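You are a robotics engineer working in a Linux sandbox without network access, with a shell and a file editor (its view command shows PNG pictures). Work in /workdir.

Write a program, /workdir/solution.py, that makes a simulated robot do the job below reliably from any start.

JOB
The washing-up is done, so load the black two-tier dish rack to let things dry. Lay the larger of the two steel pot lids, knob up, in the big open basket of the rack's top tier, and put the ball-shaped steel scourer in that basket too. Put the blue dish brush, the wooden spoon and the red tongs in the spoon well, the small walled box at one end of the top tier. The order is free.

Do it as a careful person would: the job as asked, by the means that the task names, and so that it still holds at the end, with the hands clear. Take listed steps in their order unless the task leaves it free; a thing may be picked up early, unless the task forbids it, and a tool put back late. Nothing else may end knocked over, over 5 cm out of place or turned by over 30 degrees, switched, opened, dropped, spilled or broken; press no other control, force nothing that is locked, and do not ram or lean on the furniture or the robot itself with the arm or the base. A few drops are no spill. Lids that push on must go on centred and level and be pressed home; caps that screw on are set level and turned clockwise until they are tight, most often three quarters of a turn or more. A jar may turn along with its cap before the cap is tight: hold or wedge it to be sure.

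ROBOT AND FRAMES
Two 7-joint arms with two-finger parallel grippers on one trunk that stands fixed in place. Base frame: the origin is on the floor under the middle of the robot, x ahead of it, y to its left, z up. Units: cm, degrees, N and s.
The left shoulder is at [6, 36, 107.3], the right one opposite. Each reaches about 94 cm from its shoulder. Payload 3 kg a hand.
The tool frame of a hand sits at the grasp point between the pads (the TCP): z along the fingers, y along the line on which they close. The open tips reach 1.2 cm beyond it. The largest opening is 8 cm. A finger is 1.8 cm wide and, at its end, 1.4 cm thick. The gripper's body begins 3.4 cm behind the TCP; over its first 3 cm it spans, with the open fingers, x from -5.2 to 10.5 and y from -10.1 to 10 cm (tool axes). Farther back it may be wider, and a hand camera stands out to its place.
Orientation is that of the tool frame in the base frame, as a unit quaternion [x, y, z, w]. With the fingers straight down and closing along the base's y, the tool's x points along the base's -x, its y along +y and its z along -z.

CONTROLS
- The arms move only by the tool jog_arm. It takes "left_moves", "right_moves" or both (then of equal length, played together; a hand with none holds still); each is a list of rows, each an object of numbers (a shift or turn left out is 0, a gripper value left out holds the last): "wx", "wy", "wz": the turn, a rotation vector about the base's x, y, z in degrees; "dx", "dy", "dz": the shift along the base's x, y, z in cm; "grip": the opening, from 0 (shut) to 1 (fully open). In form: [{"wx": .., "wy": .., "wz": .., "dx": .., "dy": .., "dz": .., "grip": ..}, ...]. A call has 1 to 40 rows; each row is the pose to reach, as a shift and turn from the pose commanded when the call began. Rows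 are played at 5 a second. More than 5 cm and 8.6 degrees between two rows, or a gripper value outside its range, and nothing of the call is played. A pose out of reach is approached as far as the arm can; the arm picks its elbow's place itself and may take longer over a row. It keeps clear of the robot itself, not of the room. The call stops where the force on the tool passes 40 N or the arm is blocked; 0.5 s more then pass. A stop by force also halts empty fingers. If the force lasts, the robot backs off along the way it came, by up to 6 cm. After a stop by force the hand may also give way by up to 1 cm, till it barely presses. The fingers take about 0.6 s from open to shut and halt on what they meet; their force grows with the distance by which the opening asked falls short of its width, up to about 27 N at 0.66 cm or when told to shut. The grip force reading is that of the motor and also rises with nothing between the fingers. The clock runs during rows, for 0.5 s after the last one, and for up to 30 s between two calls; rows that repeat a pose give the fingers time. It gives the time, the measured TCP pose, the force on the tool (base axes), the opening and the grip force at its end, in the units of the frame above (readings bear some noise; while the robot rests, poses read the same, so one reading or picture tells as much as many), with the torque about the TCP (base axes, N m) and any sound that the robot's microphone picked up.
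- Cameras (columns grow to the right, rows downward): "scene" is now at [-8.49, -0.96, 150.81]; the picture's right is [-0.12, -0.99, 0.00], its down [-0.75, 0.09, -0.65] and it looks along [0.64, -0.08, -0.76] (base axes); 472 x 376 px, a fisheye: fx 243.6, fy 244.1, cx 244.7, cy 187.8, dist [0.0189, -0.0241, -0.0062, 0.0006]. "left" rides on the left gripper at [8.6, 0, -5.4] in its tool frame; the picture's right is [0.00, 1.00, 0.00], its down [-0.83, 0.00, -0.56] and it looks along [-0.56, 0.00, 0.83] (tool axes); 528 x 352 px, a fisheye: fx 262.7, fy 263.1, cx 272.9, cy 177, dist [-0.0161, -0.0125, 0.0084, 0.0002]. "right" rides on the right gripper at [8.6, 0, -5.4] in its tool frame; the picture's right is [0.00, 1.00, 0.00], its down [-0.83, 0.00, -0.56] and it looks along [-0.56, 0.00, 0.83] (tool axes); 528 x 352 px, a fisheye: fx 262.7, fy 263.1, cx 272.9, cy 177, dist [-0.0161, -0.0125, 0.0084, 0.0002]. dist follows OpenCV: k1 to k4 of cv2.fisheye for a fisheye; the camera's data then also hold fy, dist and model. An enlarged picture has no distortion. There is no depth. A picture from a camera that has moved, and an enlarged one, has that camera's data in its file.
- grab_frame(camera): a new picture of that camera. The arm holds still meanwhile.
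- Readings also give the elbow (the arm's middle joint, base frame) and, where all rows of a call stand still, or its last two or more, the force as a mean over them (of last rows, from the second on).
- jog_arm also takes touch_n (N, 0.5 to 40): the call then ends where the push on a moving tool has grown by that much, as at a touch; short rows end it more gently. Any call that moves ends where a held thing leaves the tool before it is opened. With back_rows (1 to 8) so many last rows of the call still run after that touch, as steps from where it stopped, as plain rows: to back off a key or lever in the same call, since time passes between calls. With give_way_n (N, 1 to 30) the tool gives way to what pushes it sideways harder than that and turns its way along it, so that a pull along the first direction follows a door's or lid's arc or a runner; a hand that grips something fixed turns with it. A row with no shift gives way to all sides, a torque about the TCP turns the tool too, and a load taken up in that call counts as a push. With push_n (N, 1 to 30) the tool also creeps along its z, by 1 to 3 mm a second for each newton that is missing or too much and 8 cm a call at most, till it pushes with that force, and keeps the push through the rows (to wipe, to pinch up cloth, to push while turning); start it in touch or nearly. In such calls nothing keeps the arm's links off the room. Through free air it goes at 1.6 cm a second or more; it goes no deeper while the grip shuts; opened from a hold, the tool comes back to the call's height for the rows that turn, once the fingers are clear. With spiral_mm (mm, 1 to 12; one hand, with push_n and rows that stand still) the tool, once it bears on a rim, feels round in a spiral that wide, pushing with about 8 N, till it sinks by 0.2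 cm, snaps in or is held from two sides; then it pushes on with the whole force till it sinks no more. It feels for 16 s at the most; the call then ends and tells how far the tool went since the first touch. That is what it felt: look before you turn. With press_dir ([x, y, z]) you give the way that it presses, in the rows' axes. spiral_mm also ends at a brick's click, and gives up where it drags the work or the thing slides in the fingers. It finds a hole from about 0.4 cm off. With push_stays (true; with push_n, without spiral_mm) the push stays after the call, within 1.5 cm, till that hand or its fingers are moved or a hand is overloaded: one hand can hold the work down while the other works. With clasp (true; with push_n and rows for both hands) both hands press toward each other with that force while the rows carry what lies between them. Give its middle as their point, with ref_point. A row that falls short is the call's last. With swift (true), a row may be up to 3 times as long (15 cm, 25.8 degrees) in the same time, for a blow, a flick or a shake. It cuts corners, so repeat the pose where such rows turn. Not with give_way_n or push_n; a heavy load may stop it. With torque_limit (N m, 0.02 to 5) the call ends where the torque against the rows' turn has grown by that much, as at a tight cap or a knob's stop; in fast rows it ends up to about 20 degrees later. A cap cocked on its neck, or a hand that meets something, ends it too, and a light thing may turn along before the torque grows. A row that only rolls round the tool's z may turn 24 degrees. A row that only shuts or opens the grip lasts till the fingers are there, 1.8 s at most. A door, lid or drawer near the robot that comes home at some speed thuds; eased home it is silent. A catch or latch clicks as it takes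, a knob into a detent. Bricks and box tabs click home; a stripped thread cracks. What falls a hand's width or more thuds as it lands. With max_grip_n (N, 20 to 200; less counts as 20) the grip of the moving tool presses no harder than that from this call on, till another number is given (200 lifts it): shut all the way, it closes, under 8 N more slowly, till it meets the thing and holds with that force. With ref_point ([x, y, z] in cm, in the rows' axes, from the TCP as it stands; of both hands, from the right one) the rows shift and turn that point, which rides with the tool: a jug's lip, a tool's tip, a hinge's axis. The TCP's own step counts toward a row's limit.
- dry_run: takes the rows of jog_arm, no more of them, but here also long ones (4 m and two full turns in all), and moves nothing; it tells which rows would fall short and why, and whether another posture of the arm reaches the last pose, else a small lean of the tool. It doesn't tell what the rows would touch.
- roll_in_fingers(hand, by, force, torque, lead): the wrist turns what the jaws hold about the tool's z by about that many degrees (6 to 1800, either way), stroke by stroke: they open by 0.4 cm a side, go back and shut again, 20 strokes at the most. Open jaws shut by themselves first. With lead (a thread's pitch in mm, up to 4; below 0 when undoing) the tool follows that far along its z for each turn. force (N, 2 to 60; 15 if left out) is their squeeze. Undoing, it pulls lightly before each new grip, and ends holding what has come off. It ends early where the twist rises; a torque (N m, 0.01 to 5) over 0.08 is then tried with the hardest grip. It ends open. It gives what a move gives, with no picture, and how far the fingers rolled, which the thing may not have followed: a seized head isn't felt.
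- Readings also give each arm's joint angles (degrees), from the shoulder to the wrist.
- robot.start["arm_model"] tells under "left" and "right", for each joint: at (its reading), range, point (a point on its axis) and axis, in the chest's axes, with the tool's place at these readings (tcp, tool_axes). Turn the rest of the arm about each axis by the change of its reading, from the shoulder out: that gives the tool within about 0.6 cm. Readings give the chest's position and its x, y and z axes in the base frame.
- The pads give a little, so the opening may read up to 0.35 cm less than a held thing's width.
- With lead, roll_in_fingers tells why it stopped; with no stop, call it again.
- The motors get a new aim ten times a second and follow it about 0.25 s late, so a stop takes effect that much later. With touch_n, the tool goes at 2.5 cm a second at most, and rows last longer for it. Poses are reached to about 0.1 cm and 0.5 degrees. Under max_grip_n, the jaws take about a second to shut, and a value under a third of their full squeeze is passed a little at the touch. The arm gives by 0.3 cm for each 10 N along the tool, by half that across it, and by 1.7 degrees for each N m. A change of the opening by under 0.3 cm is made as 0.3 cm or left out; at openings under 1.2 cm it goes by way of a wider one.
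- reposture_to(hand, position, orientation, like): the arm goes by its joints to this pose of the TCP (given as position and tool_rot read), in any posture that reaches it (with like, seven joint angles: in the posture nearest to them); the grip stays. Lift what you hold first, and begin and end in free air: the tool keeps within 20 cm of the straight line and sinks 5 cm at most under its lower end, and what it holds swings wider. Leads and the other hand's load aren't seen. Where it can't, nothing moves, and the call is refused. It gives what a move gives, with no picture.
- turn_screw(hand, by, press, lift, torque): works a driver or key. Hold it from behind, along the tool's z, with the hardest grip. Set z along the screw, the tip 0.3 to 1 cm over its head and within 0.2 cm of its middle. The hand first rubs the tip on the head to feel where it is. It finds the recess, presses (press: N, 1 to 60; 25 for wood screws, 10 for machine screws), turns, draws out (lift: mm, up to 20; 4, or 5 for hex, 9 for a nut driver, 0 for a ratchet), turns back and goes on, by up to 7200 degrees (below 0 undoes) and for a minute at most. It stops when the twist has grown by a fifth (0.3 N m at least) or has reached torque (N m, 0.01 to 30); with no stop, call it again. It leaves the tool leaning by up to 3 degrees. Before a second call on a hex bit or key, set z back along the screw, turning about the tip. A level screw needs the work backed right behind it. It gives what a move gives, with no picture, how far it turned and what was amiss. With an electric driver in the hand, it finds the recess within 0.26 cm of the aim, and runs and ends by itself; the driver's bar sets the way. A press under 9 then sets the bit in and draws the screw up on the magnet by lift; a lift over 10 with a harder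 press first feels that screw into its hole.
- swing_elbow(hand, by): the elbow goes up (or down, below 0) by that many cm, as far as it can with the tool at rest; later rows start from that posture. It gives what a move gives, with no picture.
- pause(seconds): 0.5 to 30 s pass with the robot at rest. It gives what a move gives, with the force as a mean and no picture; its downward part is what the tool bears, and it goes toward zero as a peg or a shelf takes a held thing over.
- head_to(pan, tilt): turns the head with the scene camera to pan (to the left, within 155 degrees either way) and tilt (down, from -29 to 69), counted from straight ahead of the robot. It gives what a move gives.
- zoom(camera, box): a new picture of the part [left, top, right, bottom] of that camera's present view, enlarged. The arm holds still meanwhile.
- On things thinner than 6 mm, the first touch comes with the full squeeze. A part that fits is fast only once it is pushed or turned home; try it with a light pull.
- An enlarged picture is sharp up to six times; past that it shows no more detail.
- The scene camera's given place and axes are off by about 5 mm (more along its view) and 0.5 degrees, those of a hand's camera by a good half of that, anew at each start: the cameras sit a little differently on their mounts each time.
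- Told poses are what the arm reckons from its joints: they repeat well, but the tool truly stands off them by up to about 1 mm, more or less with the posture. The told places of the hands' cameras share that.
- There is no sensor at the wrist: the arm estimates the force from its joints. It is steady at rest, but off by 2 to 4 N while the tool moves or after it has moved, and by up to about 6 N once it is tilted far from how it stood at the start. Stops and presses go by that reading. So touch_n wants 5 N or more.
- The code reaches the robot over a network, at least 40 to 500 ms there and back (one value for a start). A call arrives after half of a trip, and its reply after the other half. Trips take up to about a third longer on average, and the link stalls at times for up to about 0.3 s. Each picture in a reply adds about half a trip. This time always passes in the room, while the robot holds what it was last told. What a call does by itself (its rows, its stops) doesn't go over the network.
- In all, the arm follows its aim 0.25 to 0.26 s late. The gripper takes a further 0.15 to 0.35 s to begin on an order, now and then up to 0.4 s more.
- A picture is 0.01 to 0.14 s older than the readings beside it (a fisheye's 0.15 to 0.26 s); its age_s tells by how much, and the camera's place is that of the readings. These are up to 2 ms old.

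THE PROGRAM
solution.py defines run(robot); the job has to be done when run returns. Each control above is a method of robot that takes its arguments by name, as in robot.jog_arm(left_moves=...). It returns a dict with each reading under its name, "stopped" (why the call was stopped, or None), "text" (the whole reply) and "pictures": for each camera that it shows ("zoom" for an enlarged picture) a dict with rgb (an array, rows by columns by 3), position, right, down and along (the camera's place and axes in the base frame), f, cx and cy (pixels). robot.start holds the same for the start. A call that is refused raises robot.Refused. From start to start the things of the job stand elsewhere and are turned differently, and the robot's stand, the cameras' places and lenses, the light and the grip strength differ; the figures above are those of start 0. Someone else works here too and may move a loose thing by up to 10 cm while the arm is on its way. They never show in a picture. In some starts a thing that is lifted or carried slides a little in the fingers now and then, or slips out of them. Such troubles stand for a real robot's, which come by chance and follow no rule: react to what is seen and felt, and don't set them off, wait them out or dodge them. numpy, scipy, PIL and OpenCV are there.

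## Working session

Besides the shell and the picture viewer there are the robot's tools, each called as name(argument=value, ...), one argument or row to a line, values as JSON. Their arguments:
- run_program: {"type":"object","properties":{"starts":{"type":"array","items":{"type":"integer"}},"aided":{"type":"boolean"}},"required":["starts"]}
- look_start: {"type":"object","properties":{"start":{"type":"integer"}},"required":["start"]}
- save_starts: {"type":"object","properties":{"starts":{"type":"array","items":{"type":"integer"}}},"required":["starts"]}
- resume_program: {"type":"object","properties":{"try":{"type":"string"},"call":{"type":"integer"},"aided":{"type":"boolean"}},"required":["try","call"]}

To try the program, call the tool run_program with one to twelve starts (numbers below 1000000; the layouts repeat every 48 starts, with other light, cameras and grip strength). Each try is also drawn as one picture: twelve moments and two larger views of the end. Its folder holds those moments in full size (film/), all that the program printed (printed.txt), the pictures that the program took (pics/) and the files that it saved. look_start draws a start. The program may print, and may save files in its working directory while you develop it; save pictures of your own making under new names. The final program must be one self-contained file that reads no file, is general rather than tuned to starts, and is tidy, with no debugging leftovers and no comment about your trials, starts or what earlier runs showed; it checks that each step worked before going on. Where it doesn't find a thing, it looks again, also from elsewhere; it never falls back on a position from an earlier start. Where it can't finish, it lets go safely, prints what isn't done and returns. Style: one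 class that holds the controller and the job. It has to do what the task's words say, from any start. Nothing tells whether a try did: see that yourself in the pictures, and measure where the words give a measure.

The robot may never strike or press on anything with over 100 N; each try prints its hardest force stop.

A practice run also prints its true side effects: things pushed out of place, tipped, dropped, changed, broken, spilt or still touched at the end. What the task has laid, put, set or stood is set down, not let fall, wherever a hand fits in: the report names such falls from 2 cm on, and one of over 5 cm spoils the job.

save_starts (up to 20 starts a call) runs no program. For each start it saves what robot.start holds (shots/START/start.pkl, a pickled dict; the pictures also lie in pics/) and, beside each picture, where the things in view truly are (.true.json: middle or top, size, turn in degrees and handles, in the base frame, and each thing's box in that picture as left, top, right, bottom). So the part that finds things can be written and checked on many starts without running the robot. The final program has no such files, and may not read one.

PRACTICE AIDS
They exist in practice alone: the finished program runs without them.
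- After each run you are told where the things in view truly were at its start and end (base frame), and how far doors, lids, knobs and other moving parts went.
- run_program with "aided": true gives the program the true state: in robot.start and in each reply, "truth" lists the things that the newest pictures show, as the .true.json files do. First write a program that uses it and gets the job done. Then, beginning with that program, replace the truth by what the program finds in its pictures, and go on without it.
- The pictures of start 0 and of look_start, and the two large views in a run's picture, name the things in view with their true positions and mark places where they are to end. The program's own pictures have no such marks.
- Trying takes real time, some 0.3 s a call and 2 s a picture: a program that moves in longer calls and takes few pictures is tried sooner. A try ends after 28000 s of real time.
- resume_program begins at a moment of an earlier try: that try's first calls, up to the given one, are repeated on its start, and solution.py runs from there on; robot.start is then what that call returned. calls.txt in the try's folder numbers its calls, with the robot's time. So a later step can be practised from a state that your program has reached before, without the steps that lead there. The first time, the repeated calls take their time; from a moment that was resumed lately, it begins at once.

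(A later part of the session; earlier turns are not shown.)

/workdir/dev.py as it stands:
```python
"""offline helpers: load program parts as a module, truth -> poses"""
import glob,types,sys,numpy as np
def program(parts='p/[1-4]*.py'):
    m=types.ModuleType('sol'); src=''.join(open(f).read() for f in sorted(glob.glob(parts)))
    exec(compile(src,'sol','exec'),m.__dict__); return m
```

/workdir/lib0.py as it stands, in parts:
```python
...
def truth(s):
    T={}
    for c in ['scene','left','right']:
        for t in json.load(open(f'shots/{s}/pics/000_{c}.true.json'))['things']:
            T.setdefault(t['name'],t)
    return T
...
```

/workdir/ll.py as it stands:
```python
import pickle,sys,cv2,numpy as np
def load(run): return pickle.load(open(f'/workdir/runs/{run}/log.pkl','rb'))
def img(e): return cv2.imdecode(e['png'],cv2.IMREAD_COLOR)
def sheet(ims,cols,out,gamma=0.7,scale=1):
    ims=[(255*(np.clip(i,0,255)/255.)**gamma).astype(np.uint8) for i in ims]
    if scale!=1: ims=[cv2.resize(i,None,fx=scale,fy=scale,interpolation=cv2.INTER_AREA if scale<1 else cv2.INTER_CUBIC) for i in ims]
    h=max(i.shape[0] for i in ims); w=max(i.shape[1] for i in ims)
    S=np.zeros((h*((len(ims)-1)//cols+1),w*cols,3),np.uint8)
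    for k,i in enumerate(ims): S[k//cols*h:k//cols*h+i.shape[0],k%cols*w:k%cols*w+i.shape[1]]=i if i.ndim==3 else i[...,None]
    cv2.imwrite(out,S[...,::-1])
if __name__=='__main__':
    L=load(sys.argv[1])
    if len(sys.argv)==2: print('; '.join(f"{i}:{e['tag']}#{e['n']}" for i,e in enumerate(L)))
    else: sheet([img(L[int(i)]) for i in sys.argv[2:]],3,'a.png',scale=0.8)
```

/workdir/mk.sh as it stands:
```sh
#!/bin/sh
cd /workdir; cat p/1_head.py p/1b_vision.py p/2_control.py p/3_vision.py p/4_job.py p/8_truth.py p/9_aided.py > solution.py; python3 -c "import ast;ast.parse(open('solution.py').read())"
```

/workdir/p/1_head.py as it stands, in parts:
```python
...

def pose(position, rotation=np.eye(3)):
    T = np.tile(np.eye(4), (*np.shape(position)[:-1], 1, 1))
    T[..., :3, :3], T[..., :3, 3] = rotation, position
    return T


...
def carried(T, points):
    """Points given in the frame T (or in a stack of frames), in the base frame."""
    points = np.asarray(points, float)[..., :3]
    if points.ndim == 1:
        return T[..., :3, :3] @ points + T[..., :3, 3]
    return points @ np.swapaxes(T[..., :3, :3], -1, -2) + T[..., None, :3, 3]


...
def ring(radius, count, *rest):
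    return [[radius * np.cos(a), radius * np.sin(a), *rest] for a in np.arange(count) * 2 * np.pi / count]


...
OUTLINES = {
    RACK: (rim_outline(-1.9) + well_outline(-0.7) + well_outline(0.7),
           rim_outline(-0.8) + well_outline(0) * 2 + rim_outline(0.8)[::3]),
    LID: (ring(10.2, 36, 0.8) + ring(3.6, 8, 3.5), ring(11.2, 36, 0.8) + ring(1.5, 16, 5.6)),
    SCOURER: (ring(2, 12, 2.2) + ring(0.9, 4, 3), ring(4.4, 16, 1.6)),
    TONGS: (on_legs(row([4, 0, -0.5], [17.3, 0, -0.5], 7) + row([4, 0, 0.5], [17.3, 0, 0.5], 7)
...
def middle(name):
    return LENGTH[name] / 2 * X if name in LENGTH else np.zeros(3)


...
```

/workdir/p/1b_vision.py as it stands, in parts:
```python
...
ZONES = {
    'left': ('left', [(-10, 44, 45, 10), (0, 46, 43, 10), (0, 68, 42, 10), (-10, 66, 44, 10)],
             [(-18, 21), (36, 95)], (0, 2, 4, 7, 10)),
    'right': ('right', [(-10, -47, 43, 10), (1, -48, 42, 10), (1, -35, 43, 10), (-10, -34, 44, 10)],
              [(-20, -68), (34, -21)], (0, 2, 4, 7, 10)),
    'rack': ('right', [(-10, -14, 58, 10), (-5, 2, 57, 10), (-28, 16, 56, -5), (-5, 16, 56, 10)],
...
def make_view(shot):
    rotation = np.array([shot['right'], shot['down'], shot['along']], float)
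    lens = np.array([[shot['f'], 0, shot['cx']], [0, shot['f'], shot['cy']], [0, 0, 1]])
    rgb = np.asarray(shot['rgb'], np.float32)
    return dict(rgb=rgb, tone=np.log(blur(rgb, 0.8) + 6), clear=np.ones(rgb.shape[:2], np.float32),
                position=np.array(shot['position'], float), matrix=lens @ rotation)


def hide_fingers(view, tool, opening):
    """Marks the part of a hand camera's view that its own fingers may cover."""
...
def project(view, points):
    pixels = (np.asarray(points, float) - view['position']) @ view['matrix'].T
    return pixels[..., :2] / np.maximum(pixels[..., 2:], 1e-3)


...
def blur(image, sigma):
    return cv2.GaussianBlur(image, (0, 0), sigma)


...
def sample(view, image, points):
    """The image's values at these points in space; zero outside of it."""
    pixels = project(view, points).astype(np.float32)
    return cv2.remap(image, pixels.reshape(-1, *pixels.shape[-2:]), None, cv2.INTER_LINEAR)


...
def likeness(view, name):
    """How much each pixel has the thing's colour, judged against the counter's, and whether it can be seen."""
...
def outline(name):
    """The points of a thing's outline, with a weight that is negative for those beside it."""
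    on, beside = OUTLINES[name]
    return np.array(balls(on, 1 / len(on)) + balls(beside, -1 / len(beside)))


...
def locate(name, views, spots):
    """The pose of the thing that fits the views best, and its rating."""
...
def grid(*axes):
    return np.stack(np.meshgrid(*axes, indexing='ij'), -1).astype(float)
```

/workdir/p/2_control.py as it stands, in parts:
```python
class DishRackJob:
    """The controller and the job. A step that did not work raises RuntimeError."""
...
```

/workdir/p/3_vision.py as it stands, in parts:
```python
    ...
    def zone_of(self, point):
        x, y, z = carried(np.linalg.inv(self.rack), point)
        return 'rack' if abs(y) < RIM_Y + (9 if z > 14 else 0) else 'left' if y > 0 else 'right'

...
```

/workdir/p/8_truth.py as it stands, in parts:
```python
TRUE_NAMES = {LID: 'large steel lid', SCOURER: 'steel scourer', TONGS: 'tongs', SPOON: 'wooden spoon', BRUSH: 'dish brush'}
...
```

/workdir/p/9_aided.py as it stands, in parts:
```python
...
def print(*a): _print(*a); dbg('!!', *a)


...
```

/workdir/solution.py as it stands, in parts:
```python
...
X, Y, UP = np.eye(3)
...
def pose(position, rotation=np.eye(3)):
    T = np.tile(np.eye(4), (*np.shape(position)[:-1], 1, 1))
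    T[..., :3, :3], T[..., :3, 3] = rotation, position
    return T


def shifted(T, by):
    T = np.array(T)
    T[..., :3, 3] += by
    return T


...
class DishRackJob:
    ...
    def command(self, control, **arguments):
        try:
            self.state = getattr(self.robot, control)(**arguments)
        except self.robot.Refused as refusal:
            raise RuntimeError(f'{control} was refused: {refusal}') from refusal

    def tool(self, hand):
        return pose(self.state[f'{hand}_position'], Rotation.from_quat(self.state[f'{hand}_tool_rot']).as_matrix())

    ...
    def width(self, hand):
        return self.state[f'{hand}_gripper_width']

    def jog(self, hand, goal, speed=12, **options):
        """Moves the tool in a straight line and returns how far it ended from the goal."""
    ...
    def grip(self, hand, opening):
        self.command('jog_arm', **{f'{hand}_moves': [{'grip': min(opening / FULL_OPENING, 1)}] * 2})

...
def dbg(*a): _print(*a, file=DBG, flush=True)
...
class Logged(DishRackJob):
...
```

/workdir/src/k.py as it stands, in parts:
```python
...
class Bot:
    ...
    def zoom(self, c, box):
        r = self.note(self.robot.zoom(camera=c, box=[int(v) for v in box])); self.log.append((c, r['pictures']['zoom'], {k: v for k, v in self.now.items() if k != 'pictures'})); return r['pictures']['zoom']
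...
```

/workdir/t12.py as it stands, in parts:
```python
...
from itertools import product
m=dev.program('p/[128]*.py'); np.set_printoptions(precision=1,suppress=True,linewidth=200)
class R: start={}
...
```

View /workdir/a.png

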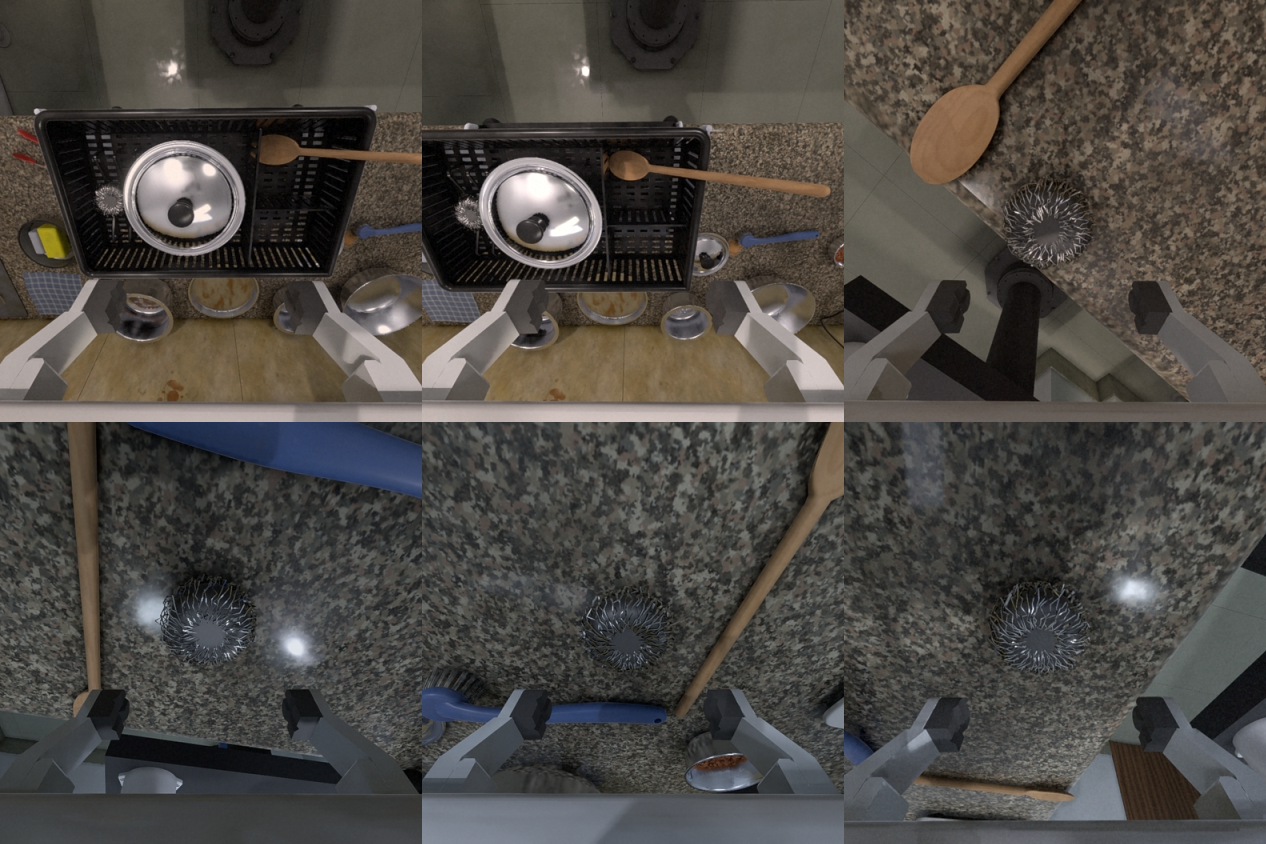

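```bash
cd /workdir && cat > lv.py <<'EOF'
"""rebuild views from logs"""
from ll import *
import dev
m=dev.program('p/[128]*.py'); np.set_printoptions(precision=2,suppress=True,linewidth=200)
def view(e):
    v=m.make_view(dict(e['shot'],rgb=img(e)))
    if e['hand'] in m.HANDS: m.hide_fingers(v,e['tool'],e['width'])
    v['tone']-=e['granite'] if e['granite'] is not None else np.median(v['tone'])
    return v
def surveys(L):
    tags=[]
    for e in L:
        if e['tag'].startswith('survey') and e['tag'] not in tags: tags.append(e['tag'])
    return [(t,[e for e in L if e['tag']==t]) for t in tags]
def spots(zone,name,rack):
    _,_,(low,high),heights=m.ZONES[zone]
    heights=np.array(heights)+(0 if name in m.ROUND else 1)
    s=m.grid(heights,np.arange(low[0],high[0],0.8),np.arange(low[1],high[1],0.8))[...,[1,2,0]]
    return m.carried(rack,s.reshape(-1,*s.shape[2:]))
def overlay(v,name,P,like=True):
    im=v['rgb'].copy() if not like else np.repeat(m.likeness(v,name)[...,:1]*255,3,2).copy()
    if P is not None:
        o=m.outline(name)
        for p,w in zip(m.project(v,m.carried(P,o)),o[:,3]): cv2.circle(im,tuple(int(x) for x in p),2,(0,255,0) if w>0 else (255,0,0),-1)
    return im
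EOF
cat > v11.py <<'EOF'
from lv import *
L=load(sys.argv[1]); name=[n for n in m.THINGS if sys.argv[2] in n][0]; ims=[]
for t,E in surveys(L):
    if t.split()[2] not in sys.argv[3:]: continue
    V=[view(e) for e in E]; P,r=m.locate(name,V,spots(t.split()[1],name,E[-1]['rack']))
    print(t,r,(np.linalg.inv(E[-1]['rack'])@P)[:3].T[[3,0,2]].ravel(),E[0]['granite'])
    ims+=[overlay(v,name,P) for v in V]
sheet(ims,4,'a.png',gamma=1,scale=0.7)
EOF
python3 v11.py 014_start0 spoon 116 224; grep -n "SCOURER\|2.5" old/p_v1/2_control.py | cut -c1-200
```

```text
survey rack 116 0.5317077269057524 [-7.96  7.85 17.53  0.    0.81  0.59 -0.35 -0.55  0.76] [4.41 4.22 4.03]
survey rack 224 0.5544024084234844 [-8.35  8.05 17.97 -0.04  0.8   0.6   0.4   0.56 -0.72] [4.41 4.22 4.03]
186:            way_out = [[0, 0, 2.5], [0, 0, RIM_TOP + 4 - spot[2]]]
```

View /workdir/a.png

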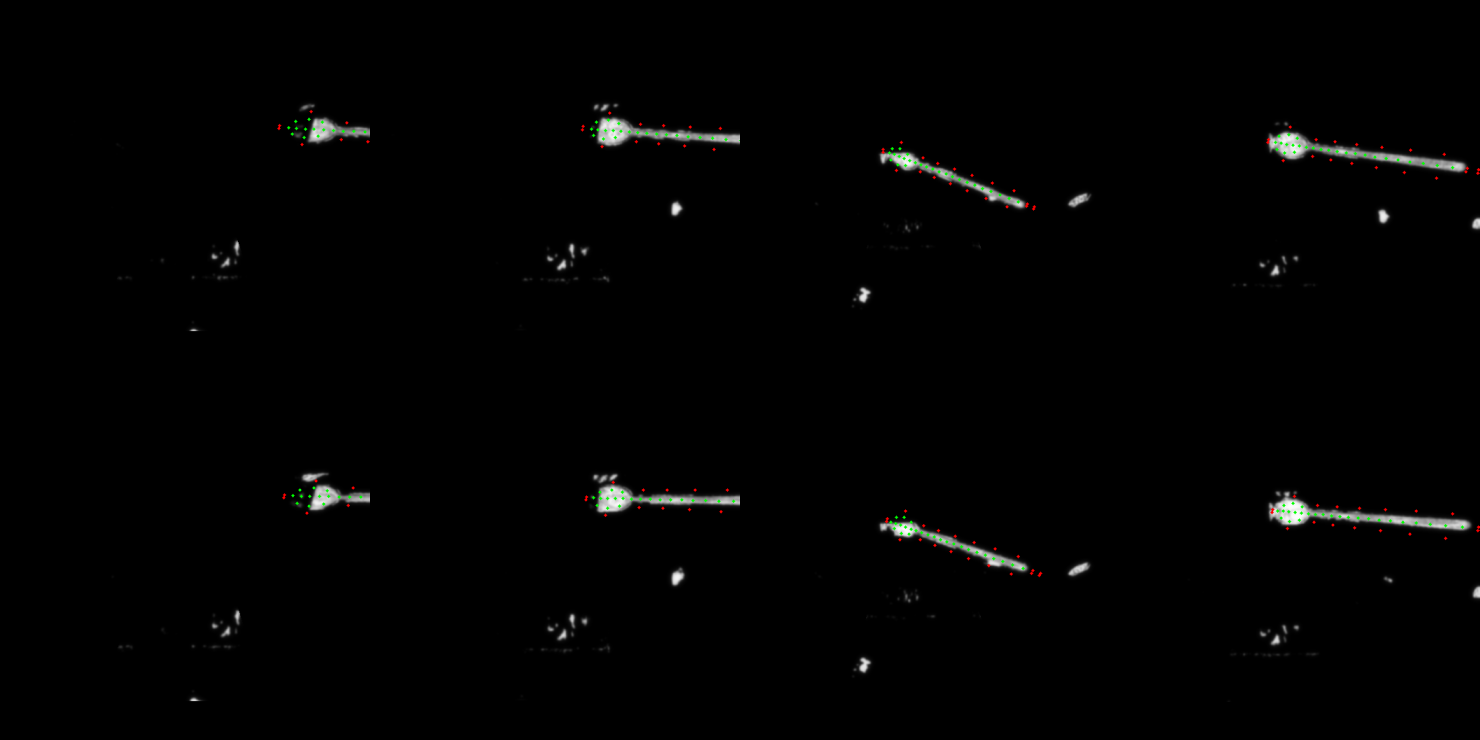

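```bash
cd /workdir && grep -n "LID else" old/p_v1/*.py | cut -c1-220; cat > v12.py <<'EOF'
from lv import *
for run in sys.argv[1:]:
  L=load(run)
  for t,E in surveys(L):
    V=[view(e) for e in E]; zone=t.split()[1]; rack=E[-1]['rack']; out=[]
    j=m.DishRackJob(type('R',(),{'start':{}})); j.rack=rack
    for name in m.THINGS:
        P,r=m.locate(name,V,spots(zone,name,rack)); tr=E[-1]['truth'].get(m.TRUE_NAMES[name])
        there=tr is not None and j.zone_of(np.array(tr['centre']))==zone
        ok=P is not None and tr is not None and np.linalg.norm(m.carried(P,m.middle(name))-tr['centre'])<4.2
        inz=P is not None and j.zone_of(m.carried(P,m.middle(name)))==zone
        out.append('%s%s%.2f'%(name.split()[-1][:2],'+' if ok and there else 'MISS' if there else 'o' if ok else '-' if inz else '.',r))
    print(run,t[7:].ljust(10),*out,flush=True)
EOF
python3 v12.py 014_start0 > a.txt & python3 v12.py 014_start2 > b.txt; wait; cat a.txt b.txt
```

```text
old/p_v1/2_control.py:160:                grasp = pose([0, 0, 5 if name == LID else 2.4], turn(UP, yaw) @ turn(Y, lean) @ FINGERS_DOWN)
old/p_v1/2_control.py:183:            spot = [1.0, -3.4, ARCH_TOP - 0.6] if name == LID else [0.5, -17.6, 20.1]Traceback (most recent call last):
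  File "/workdir/v12.py", line 9, in <module>
    there=tr is not None and j.zone_of(np.array(tr['centre']))==zone
                             ^^^^^^^^^
AttributeError: 'DishRackJob' object has no attribute 'zone_of'
Traceback (most recent call last):
  File "/workdir/v12.py", line 9, in <module>
    there=tr is not None and j.zone_of(np.array(tr['centre']))==zone
                             ^^^^^^^^^
AttributeError: 'DishRackJob' object has no attribute 'zone_of'
```

```bash
cd /workdir && sed -i "s#p/\[128\]\*.py#p/[1-8]*.py#" lv.py && python3 v12.py 014_start0 > a.txt & cd /workdir; sleep 1; python3 v12.py 014_start2 > b.txt; wait; cat a.txt b.txt
```

```text
014_start0 rack 3     li.0.11 sc-0.36 sp-0.15 to-0.19 br.0.36
014_start0 left 14    li+0.79 sc+0.80 sp+0.87 to-0.23 br+0.90
014_start0 rack 39    li+0.75 sc-0.44 sp-0.18 to-0.17 br.0.35
014_start0 left 48    li-0.20 sc+0.80 sp+0.87 to-0.21 br+0.90
014_start0 rack 77    li+0.72 sc+0.61 sp-0.17 to-0.17 br.0.34
014_start0 left 87    li-0.20 sc-0.51 sp+0.88 to-0.22 br+0.90
014_start0 rack 116   li+0.73 sc+0.65 sp+0.53 to-0.16 br.0.34
014_start0 left 125   li-0.21 sc-0.49 sp-0.43 to-0.21 br+0.90
014_start0 right 135  li-0.13 sc-0.38 sp-0.13 to+0.78 br-0.37
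014_start0 rack 144   li+0.68 sc+0.57 sp+0.53 to-0.18 br.0.46
014_start0 left 152   li-0.19 sc-0.54 sp-0.24 to-0.15 br+0.86
014_start0 right 161  li-0.18 sc.0.43 sp-0.06 to+0.80 br-0.36
014_start0 rack 188   li+0.71 sc+0.57 sp+0.55 to+0.80 br.0.33
014_start0 left 197   li-0.21 sc-0.49 sp-0.27 to-0.22 br+0.90
014_start0 rack 224   li+0.72 sc+0.60 sp+0.55 to+0.80 br+0.71
014_start2 rack 3     li-0.12 sc-0.40 sp-0.25 to-0.15 br.0.34
014_start2 left 14    li+0.70 sc+0.80 sp+0.87 to-0.21 br+0.89
014_start2 rack 39    li+0.75 sc-0.45 sp-0.29 to-0.15 br.0.34
014_start2 left 48    li-0.20 sc+0.80 sp+0.88 to-0.21 br+0.90
014_start2 left 70    li-0.18 sc+0.79 sp+0.87 to-0.21 br+0.89
014_start2 left 98    li-0.18 sc+0.79 sp+0.87 to-0.21 br+0.89
014_start2 rack 124   li+0.74 sc+0.69 sp-0.24 to-0.15 br.0.34
014_start2 left 134   li-0.19 sc-0.42 sp+0.87 to-0.23 br+0.89
014_start2 rack 164   li+0.75 sc+0.68 sp+0.67 to-0.14 br.0.36
014_start2 right 173  li-0.14 sc-0.45 sp-0.14 to+0.76 br-0.35
014_start2 rack 198   li+0.75 sc+0.69 sp+0.68 to+0.79 br.0.36
014_start2 left 208   li-0.18 sc-0.46 sp-0.22 to-0.22 br+0.90
014_start2 rack 236   li+0.75 sc+0.70 sp+0.69 to+0.79 br+0.73
```

```bash
cd /workdir && cat > v13.py <<'EOF'
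from lv import *
name=[n for n in m.THINGS if sys.argv[1] in n][0]; ims=[]
for arg in sys.argv[2:]:
  run,tags=arg.split(':'); L=load(run)
  for t,E in surveys(L):
    if t.split()[2] not in tags.split(','): continue
    V=[view(e) for e in E]; P,r=m.locate(name,V,spots(t.split()[1],name,E[-1]['rack']))
    print(t,'%.2f'%r,(np.linalg.inv(E[-1]['rack'])@P)[:3,3])
    for like in (False,True):
      for v in V:
        x,y=m.project(v,m.carried(P,m.middle(name)+[0,0,2])).astype(int); w=50 if name==m.SCOURER else 120
        im=overlay(v,name,P if like else None,like); im=im if like else 255*(im/255)**0.7
        ims.append(cv2.resize(cv2.getRectSubPix(im,(2*w,2*w),(float(x),float(y))),(190,190)))
sheet(ims,8,'a.png',gamma=1)
EOF
python3 v13.py scourer 014_start0:14,39,77,87,152,188,135 014_start2:14
```

```text
survey left 14 0.80 [-10.04  60.31   0.54]
survey rack 39 0.44 [ 1.55 -4.14 23.62]
survey rack 77 0.61 [  1.01 -17.77  19.41]
survey left 87 0.51 [29.75 35.46 -0.29]
survey right 135 0.38 [ 17.35 -51.96  -0.29]
survey left 152 0.54 [29.72 36.48 -0.3 ]
survey rack 188 0.57 [  0.52 -17.31  19.6 ]
survey left 14 0.80 [ 5.39 60.93 -0.01]
```

View /workdir/a.png

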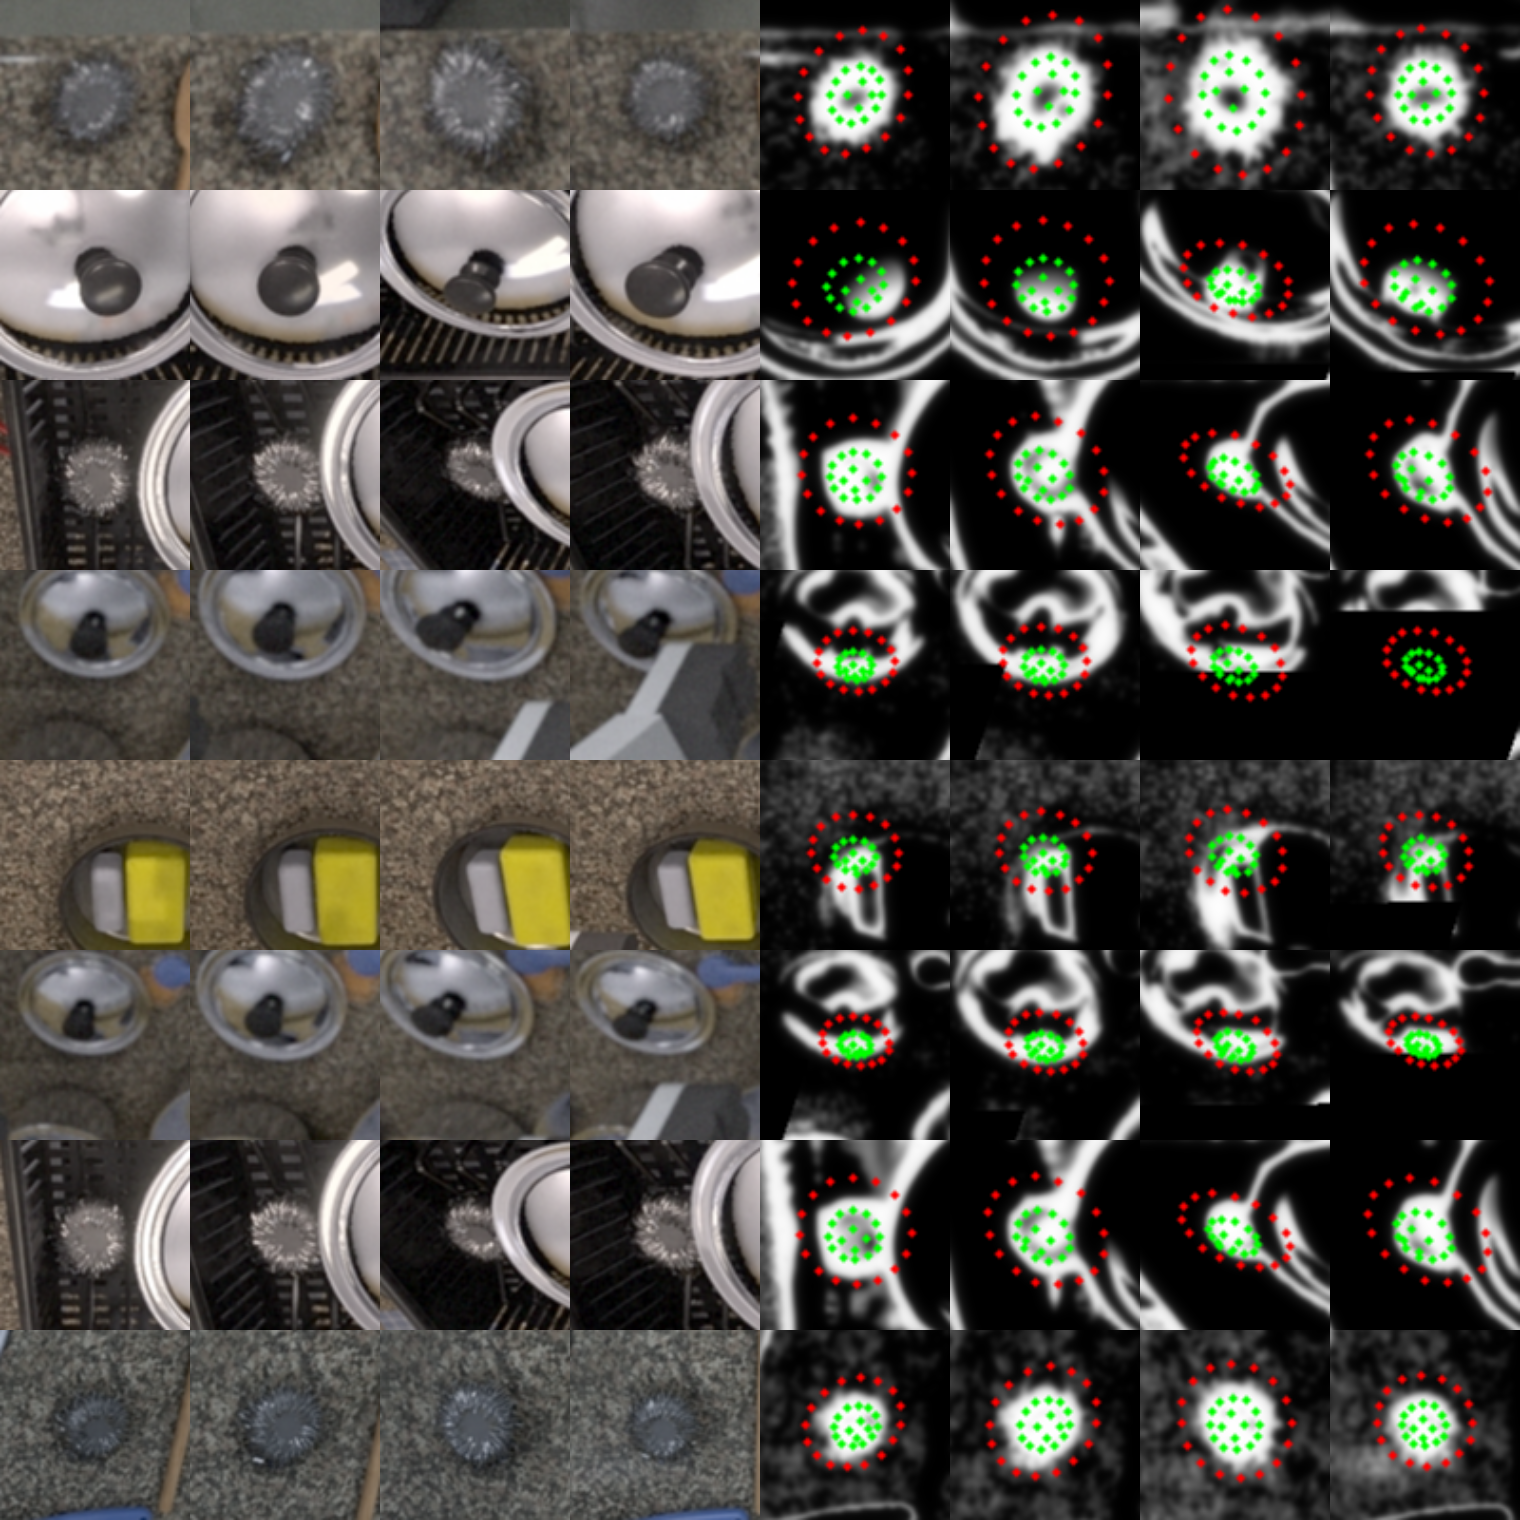

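```bash
cd /workdir && cat > v14.py <<'EOF'
from lv import *
def grain(v,s=4):
    light=v['tone'].mean(2); gy,gx=np.gradient(light-m.blur(light,2.5))
    a,b,c=m.blur(gx*gx,s),m.blur(gx*gy,s),m.blur(gy*gy,s)
    lo=(a+c)/2-np.hypot((a-c)/2,b); hi=(a+c)-lo
    return np.sqrt(np.maximum(lo,0)),np.sqrt(lo/hi)
ims=[]
for arg in sys.argv[1:]:
  run,tags=arg.split(':'); L=load(run)
  for t,E in surveys(L):
    if t.split()[2] not in tags.split(','): continue
    V=[view(e) for e in E]; P,r=m.locate(m.SCOURER,V,spots(t.split()[1],m.SCOURER,E[-1]['rack']))
    on=m.carried(P,m.OUTLINES[m.SCOURER][0]); G=[grain(v) for v in V]
    print(t,'%.2f'%r,'grain',np.array([np.median(m.sample(v,g[0],on)) for v,g in zip(V,G)])*100,'ratio',np.array([np.median(m.sample(v,g[1],on)) for v,g in zip(V,G)]),
      'light',np.array([np.median(m.sample(v,v['tone'].mean(2),on)) for v in V]),'b-r',np.array([np.median(m.sample(v,v['tone'][...,2]-v['tone'][...,0],on)) for v in V]))
EOF
python3 v14.py 014_start0:14,39,77,87,152,188,135 014_start2:14,39,134,173,236
```

```text
survey left 14 0.80 grain [4.07 4.36 5.34 4.12] ratio [0.83 0.79 0.77 0.77] light [-0.08  0.09  0.16 -0.07] b-r [0.22 0.22 0.21 0.22]
survey rack 39 0.44 grain [4.87 4.26 8.98 4.64] ratio [0.45 0.38 0.76 0.43] light [-0.17 -0.36 -0.58 -0.52] b-r [0.3  0.29 0.27 0.29]
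survey rack 77 0.61 grain [ 7.88  9.13  8.74 10.41] ratio [0.83 0.84 0.61 0.82] light [0.15 0.38 0.02 0.15] b-r [0.26 0.26 0.27 0.26]
survey left 87 0.51 grain [3.88 3.76 2.99 2.64] ratio [0.35 0.37 0.34 0.36] light [-0.14 -0.05 -0.    0.59] b-r [0.22 0.26 0.22 0.24]
survey right 135 0.38 grain [5.43 5.2  4.27 4.86] ratio [0.55 0.48 0.49 0.55] light [-0.53 -0.53 -0.65 -0.43] b-r [0.23 0.25 0.24 0.2 ]
survey left 152 0.54 grain [3.33 4.03 2.99 3.21] ratio [0.3  0.36 0.33 0.39] light [-0.24 -0.09  0.01  0.04] b-r [0.21 0.25 0.25 0.26]
survey rack 188 0.57 grain [ 7.02  9.3   9.57 10.51] ratio [0.85 0.82 0.73 0.79] light [0.24 0.4  0.02 0.17] b-r [0.26 0.26 0.26 0.26]
survey left 14 0.80 grain [6.5  6.5  7.66 6.04] ratio [0.85 0.79 0.81 0.85] light [-0.35 -0.18 -0.04 -0.1 ] b-r [0.23 0.24 0.23 0.22]
survey rack 39 0.45 grain [4.51 4.47 8.85 4.62] ratio [0.45 0.36 0.77 0.45] light [-0.38 -0.46 -0.56 -0.59] b-r [0.3  0.32 0.28 0.3 ]
survey left 134 0.42 grain [4.35 3.89 4.61 1.1 ] ratio [0.48 0.54 0.48 0.15] light [-0.2  -0.2   0.08 -0.37] b-r [0.24 0.23 0.23 0.24]
survey right 173 0.45 grain [4.75 5.33 4.2  4.44] ratio [0.55 0.51 0.48 0.5 ] light [-0.42 -0.46 -0.63 -0.5 ] b-r [0.23 0.22 0.21 0.21]
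survey rack 236 0.70 grain [ 9.2  10.78 10.68  9.9 ] ratio [0.79 0.74 0.83 0.75] light [-0.26 -0.25 -0.4  -0.33] b-r [0.26 0.24 0.25 0.26]
```

```bash
cd /workdir && mkdir -p x && cat > x/e1.py <<'EOF'


def run(robot):
    j = Logged(robot); h = 'left'; j.rack = pose([63.6, -24.9, 86])
    R = j.tool(h)[:3, :3]
    for z, dx, how in [(2.5, 0, 0), (2.5, 0.8, 0), (2.5, 1.4, 0), (1.9, 0, 0), (1.9, 0.8, 0), (1.9, 1.4, 0), (1.5, 0.8, 0), (1.5, 1.4, 0), (2.5, 0.8, 5), (2.5, 1.4, 5), (1.9, 1.4, 5)]:
        j.robot.zoom(camera=h, box=[100, 0, 450, 350]); c = np.array(j.robot.truth['steel scourer']['centre'])
        low = pose([*(c[:2] + dx * R[:2, 0] * (1 if len(j.log) % 2 else -1)), 86 + z], R); j.log.append(0)
        j.jog(h, shifted(low, 5 * UP)); j.jog(h, low)
        j.grip(h, how); out = [(j.width(h), j.state['left_finger_force'])]
        j.jog(h, shifted(low, 2.5 * UP)); out.append((j.width(h), j.state['left_finger_force']))
        for k in range(3):
            j.command('pause', seconds=4); out.append((j.width(h), j.state['left_finger_force']))
        dbg(z, dx, how, out)
        j.jog(h, low); j.grip(h, 8); j.jog(h, shifted(low, 8 * UP))
EOF
cat > mkx.sh <<'EOF'
#!/bin/sh
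cd /workdir; ./mk.sh; cat x/$1.py >> solution.py
EOF
chmod +x mkx.sh; ./mkx.sh e1
```

```text
(no output)
```

resume_program(
  try="runs/014_start2",
  call=63,
  aided=true,
)

```text
start 2: the program ran to its end; ended at 346 s after 121 calls; force stops 1, the hardest at 40 N; side effects: none; picture: runs/015_start2/film.png
truly, at the start (base frame, cm): large steel lid middle [59.3, 17.1, 88.9], turned 8.0 degrees; dish rack top basket top [64.4, -31.5, 103.6], turned -180.0 degrees; steel scourer middle [69.8, 35.9, 87.7], turned -74.0 degrees; dish brush middle [81.0, 31.0, 88.0], turned -88.0 degrees; dish rack spoon well top [59.0, -9.8, 103.6], turned -180.0 degrees; wooden spoon middle [65.0, 45.0, 86.8], turned 180.0 degrees; tongs middle [69.9, -59.8, 87.5], turned -176.0 degrees; dish rack middle [62.5, -24.4, 99.7], turned -180.0 degrees
truly, at the end (base frame, cm): large steel lid middle [64.3, -28.4, 111.1], turned -20.0 degrees; dish rack top basket top [64.4, -31.5, 103.6], turned -180.0 degrees; steel scourer middle [69.2, 38.3, 87.7], turned -83.0 degrees; dish brush middle [81.0, 31.0, 88.0], turned -88.0 degrees; dish rack spoon well top [59.0, -9.8, 103.6], turned -180.0 degrees; wooden spoon middle [65.0, 45.0, 86.8], turned 180.0 degrees; tongs middle [69.9, -59.8, 87.5], turned -176.0 degrees; lentil bowl middle [85.0, 52.5, 88.0], turned 180.0 degrees; kitchen scale tare button middle [56.4, 62.5, 87.9], slid to -0.0 (shut 0.0, open 0.2); kitchen scale middle [65.0, 68.0, 86.9], turned -90.0 degrees; kettle switch middle [89.3, 64.3, 89.8], turned to 0.0 degrees (shut 0.0, open 14.0); small steel lid middle [88.0, 10.0, 88.7], turned 180.0 degrees; steel basin middle [105.0, 31.0, 90.5], turned -180.0 degrees; kettle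 middle [99.0, 66.7, 97.4], turned -90.0 degrees
truly, parts that move: kettle lid turns from 0 (shut) to 82 (open) degrees: -0 at the start, -0 to -0 on the way, -0 at the end; kitchen scale tare button slides from 0 (shut) to 2 (open) mm: -0 at the start, -0 to -0 on the way, -0 at the end; kettle switch turns from 0 (shut) to 14 (open) degrees: 0 at the start, 0 to 0 on the way, 0 at the end; top drawer slides from 0 (shut) to 515 (open) mm: -0 at the start, -0 to -0 on the way, -0 at the end; right low cupboard door turns from 0 (shut) to 108 (open) degrees: 0 at the start, 0 to 0 on the way, 0 at the end
```

```bash
cd /workdir && cut -c1-200 runs/015_start2/debug.txt
```

```text
2.5 0 0 [(4.52, 17.2), (3.98, 27.1), (3.98, 27.3), (3.98, 27.3), (3.98, 27.3)]
   #16 jog_ t=128 [70.65, 36.08, 90.96] w3.16 the held thing left the tool; the commanded p
2.5 0.8 0 [(4.49, 20.7), (3.16, 0.1), (0.0, 21.4), (0.0, 21.1), (0.0, 21.3)]
   #20 jog_ t=142 [70.74, 36.08, 90.53] w0.0 the force on the tool passed its limit at 40 
2.5 1.4 0 [(3.98, 27.9), (3.94, 27.2), (3.94, 27.2), (3.94, 26.2), (3.94, 27.2)]
1.9 0 0 [(4.05, 26.3), (3.98, 25.2), (3.98, 25.1), (3.98, 25.0), (3.98, 24.6)]
1.9 0.8 0 [(4.05, 24.9), (3.94, 26.6), (3.94, 26.2), (3.94, 26.1), (3.94, 26.2)]
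1.9 1.4 0 [(4.05, 24.5), (3.91, 26.8), (3.91, 27.1), (3.91, 27.5), (3.91, 27.3)]
1.5 0.8 0 [(4.15, 25.2), (3.94, 27.0), (3.94, 27.3), (3.94, 27.0), (3.94, 26.9)]
1.5 1.4 0 [(4.39, 23.5), (3.91, 27.6), (3.91, 27.1), (3.91, 27.3), (3.91, 27.2)]
2.5 0.8 5 [(5.24, 7.5), (5.17, 6.3), (5.17, 6.5), (5.17, 5.8), (5.17, 6.7)]
2.5 1.4 5 [(5.17, 5.8), (5.17, 5.8), (5.17, 5.7), (5.17, 5.5), (5.17, 5.8)]
1.9 1.4 5 [(5.17, 6.5), (5.17, 6.0), (5.17, 6.0), (5.17, 6.2), (5.17, 5.9)]
```

```bash
cd /workdir && cat > v15.py <<'EOF'
from lv import *
ims=[]
for run in sys.argv[1:]:
  for e in load(run):
    if e and e['tag']=='hover scourer':
        v=view(e); c=np.array(e['truth']['steel scourer']['centre']); P=m.pose([c[0],c[1],86])
        x,y=m.project(v,c); t=v['tone']; br=t[...,2]-t[...,0]; light=t.mean(2)
        for im in [overlay(v,m.SCOURER,P,False),overlay(v,m.SCOURER,P),np.repeat((np.clip(m.blur(br,3)*3+0.2,0,1)*255)[...,None],3,2),np.repeat((np.clip(m.blur(np.abs(light-m.blur(light,1.5)),4)*10,0,1)*255)[...,None],3,2)]:
            ims.append(cv2.getRectSubPix(im.astype(np.float32),(220,220),(float(x),float(y))))
sheet(ims,8,'a.png',gamma=0.8,scale=0.9)
EOF
python3 v15.py 014_start0 014_start2
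```

```text
(no output)
```

View /workdir/a.png

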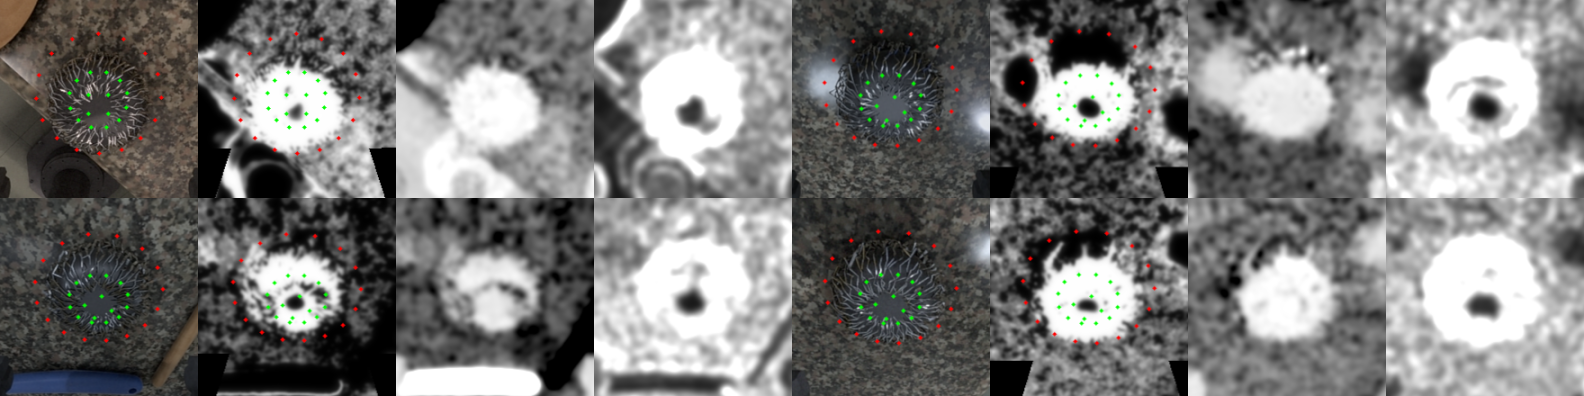

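```bash
cd /workdir && python3 - <<'EOF'
from ll import *
import glob
for r in sorted(glob.glob('runs/01[0-2]*')):
    try: L=load(r[5:])
    except Exception as e: print(r,'no log'); continue
    print(r,len(L),[ (i,e['tag']) for i,e in enumerate(L) if 'scourer' in e['tag']], list(L[0].keys()))
EOF
cat > v16.py <<'EOF'
from lv import *
ims=[]
for run in sys.argv[1:]:
  for e in load(run):
    if e and e['tag']=='hover scourer' and 'steel scourer' in e['fresh']:
        e.setdefault('granite',None)
        v=view(e); c=np.array(e['truth']['steel scourer']['centre']); P=m.pose([c[0],c[1],86])
        x,y=m.project(v,c); light=np.log(v['rgb'].mean(2)+6)
        g=m.blur(np.abs(light-m.blur(light,1.2)),3); g0=np.median(g[:330])
        prof=[np.median(m.sample(v,g,m.carried(P,m.ring(r,24,z))))/g0 for r,z in((0.3,3.3),(1,3.4),(1.5,3.4),(2,3.2),(2.5,2.9),(3,2.5),(3.4,2),(3.8,1.8),(4.2,1.6),(4.8,1.6))]
        print(run,'%.3f'%g0,np.array(prof), np.linalg.norm(v['position']-c).round(1))
        ims.append(cv2.getRectSubPix((np.repeat((g/g0*70)[...,None],3,2)).astype(np.float32),(260,260),(float(x),float(y))))
sheet(ims,6,'a.png',gamma=1,scale=0.9)
EOF
python3 v16.py 014_start0 014_start2 012_start1 012_start2 012_start3 012_start4
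```

```text
runs/010_start0 no log
runs/011_start0 149 [(15, 'hover scourer'), (16, 'gripped scourer'), (17, 'carried scourer'), (18, 'lowered scourer'), (19, 'left scourer')] ['tag', 'n', 'hand', 'tool', 'width', 'truth', 'fresh', 'shot', 'png']
runs/012_start1 92 [(13, 'hover scourer'), (14, 'setback scourer'), (19, 'hover scourer'), (20, 'carried scourer'), (21, 'left scourer')] ['tag', 'n', 'hand', 'tool', 'width', 'truth', 'fresh', 'shot', 'png']
runs/012_start2 54 [(13, 'hover scourer'), (14, 'carried scourer'), (15, 'left scourer'), (20, 'hover scourer'), (21, 'setback scourer'), (26, 'hover scourer'), (27, 'carried scourer'), (28, 'left scourer')] ['tag', 'n', 'hand', 'tool', 'width', 'truth', 'fresh', 'shot', 'png']
runs/012_start3 68 [(13, 'hover scourer'), (14, 'setback scourer'), (19, 'hover scourer'), (20, 'carried scourer'), (21, 'left scourer'), (26, 'hover scourer'), (27, 'carried scourer'), (28, 'left scourer')] ['tag', 'n', 'hand', 'tool', 'width', 'truth', 'fresh', 'shot', 'png']
runs/012_start4 48 [(13, 'hover scourer'), (14, 'carried scourer'), (15, 'left scourer'), (20, 'hover scourer'), (21, 'carried scourer'), (22, 'left scourer')] ['tag', 'n', 'hand', 'tool', 'width', 'truth', 'fresh', 'shot', 'png']
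014_start0 0.062 [0.36 2.54 3.52 3.27 3.75 4.31 3.15 1.64 1.57 1.13] 16.4
014_start2 0.066 [0.12 1.95 2.72 3.18 3.72 3.86 4.01 2.48 1.27 1.26] 15.6
014_start2 0.070 [0.63 2.93 3.98 3.62 3.23 2.95 3.09 2.25 1.53 1.49] 16.1
014_start2 0.059 [0.46 2.21 3.71 3.69 4.19 4.47 4.35 4.38 2.17 1.56] 15.8
012_start1 0.044 [0.23 1.34 2.7  1.92 2.64 2.89 2.62 1.88 1.63 1.39] 15.6
012_start1 0.042 [0.27 1.15 2.02 1.73 2.19 2.38 2.39 1.78 1.29 1.13] 16.8
012_start2 0.067 [0.52 2.21 3.99 4.08 4.08 4.25 3.89 2.57 1.77 1.53] 15.7
012_start2 0.067 [0.74 1.09 1.52 1.49 1.55 1.38 1.33 1.41 1.43 1.17] 14.7
012_start2 0.069 [0.42 2.15 3.01 2.63 3.39 3.78 3.94 3.04 1.55 1.22] 16.8
012_start3 0.059 [2.6  2.06 2.07 2.04 1.92 2.32 1.86 1.33 0.99 0.95] 14.1
012_start3 0.050 [0.14 1.47 4.58 4.72 4.62 4.62 4.34 3.06 1.61 1.6 ] 15.7
012_start3 0.043 [0.18 1.61 2.68 2.76 3.18 3.34 2.96 1.86 1.36 1.32] 15.5
012_start4 0.050 [0.24 4.66 8.79 9.93 8.31 7.84 7.6  5.51 3.05 2.4 ] 15.8
012_start4 0.062 [0.34 1.62 2.85 2.82 3.12 3.3  3.06 1.9  1.57 1.34] 15.5
```

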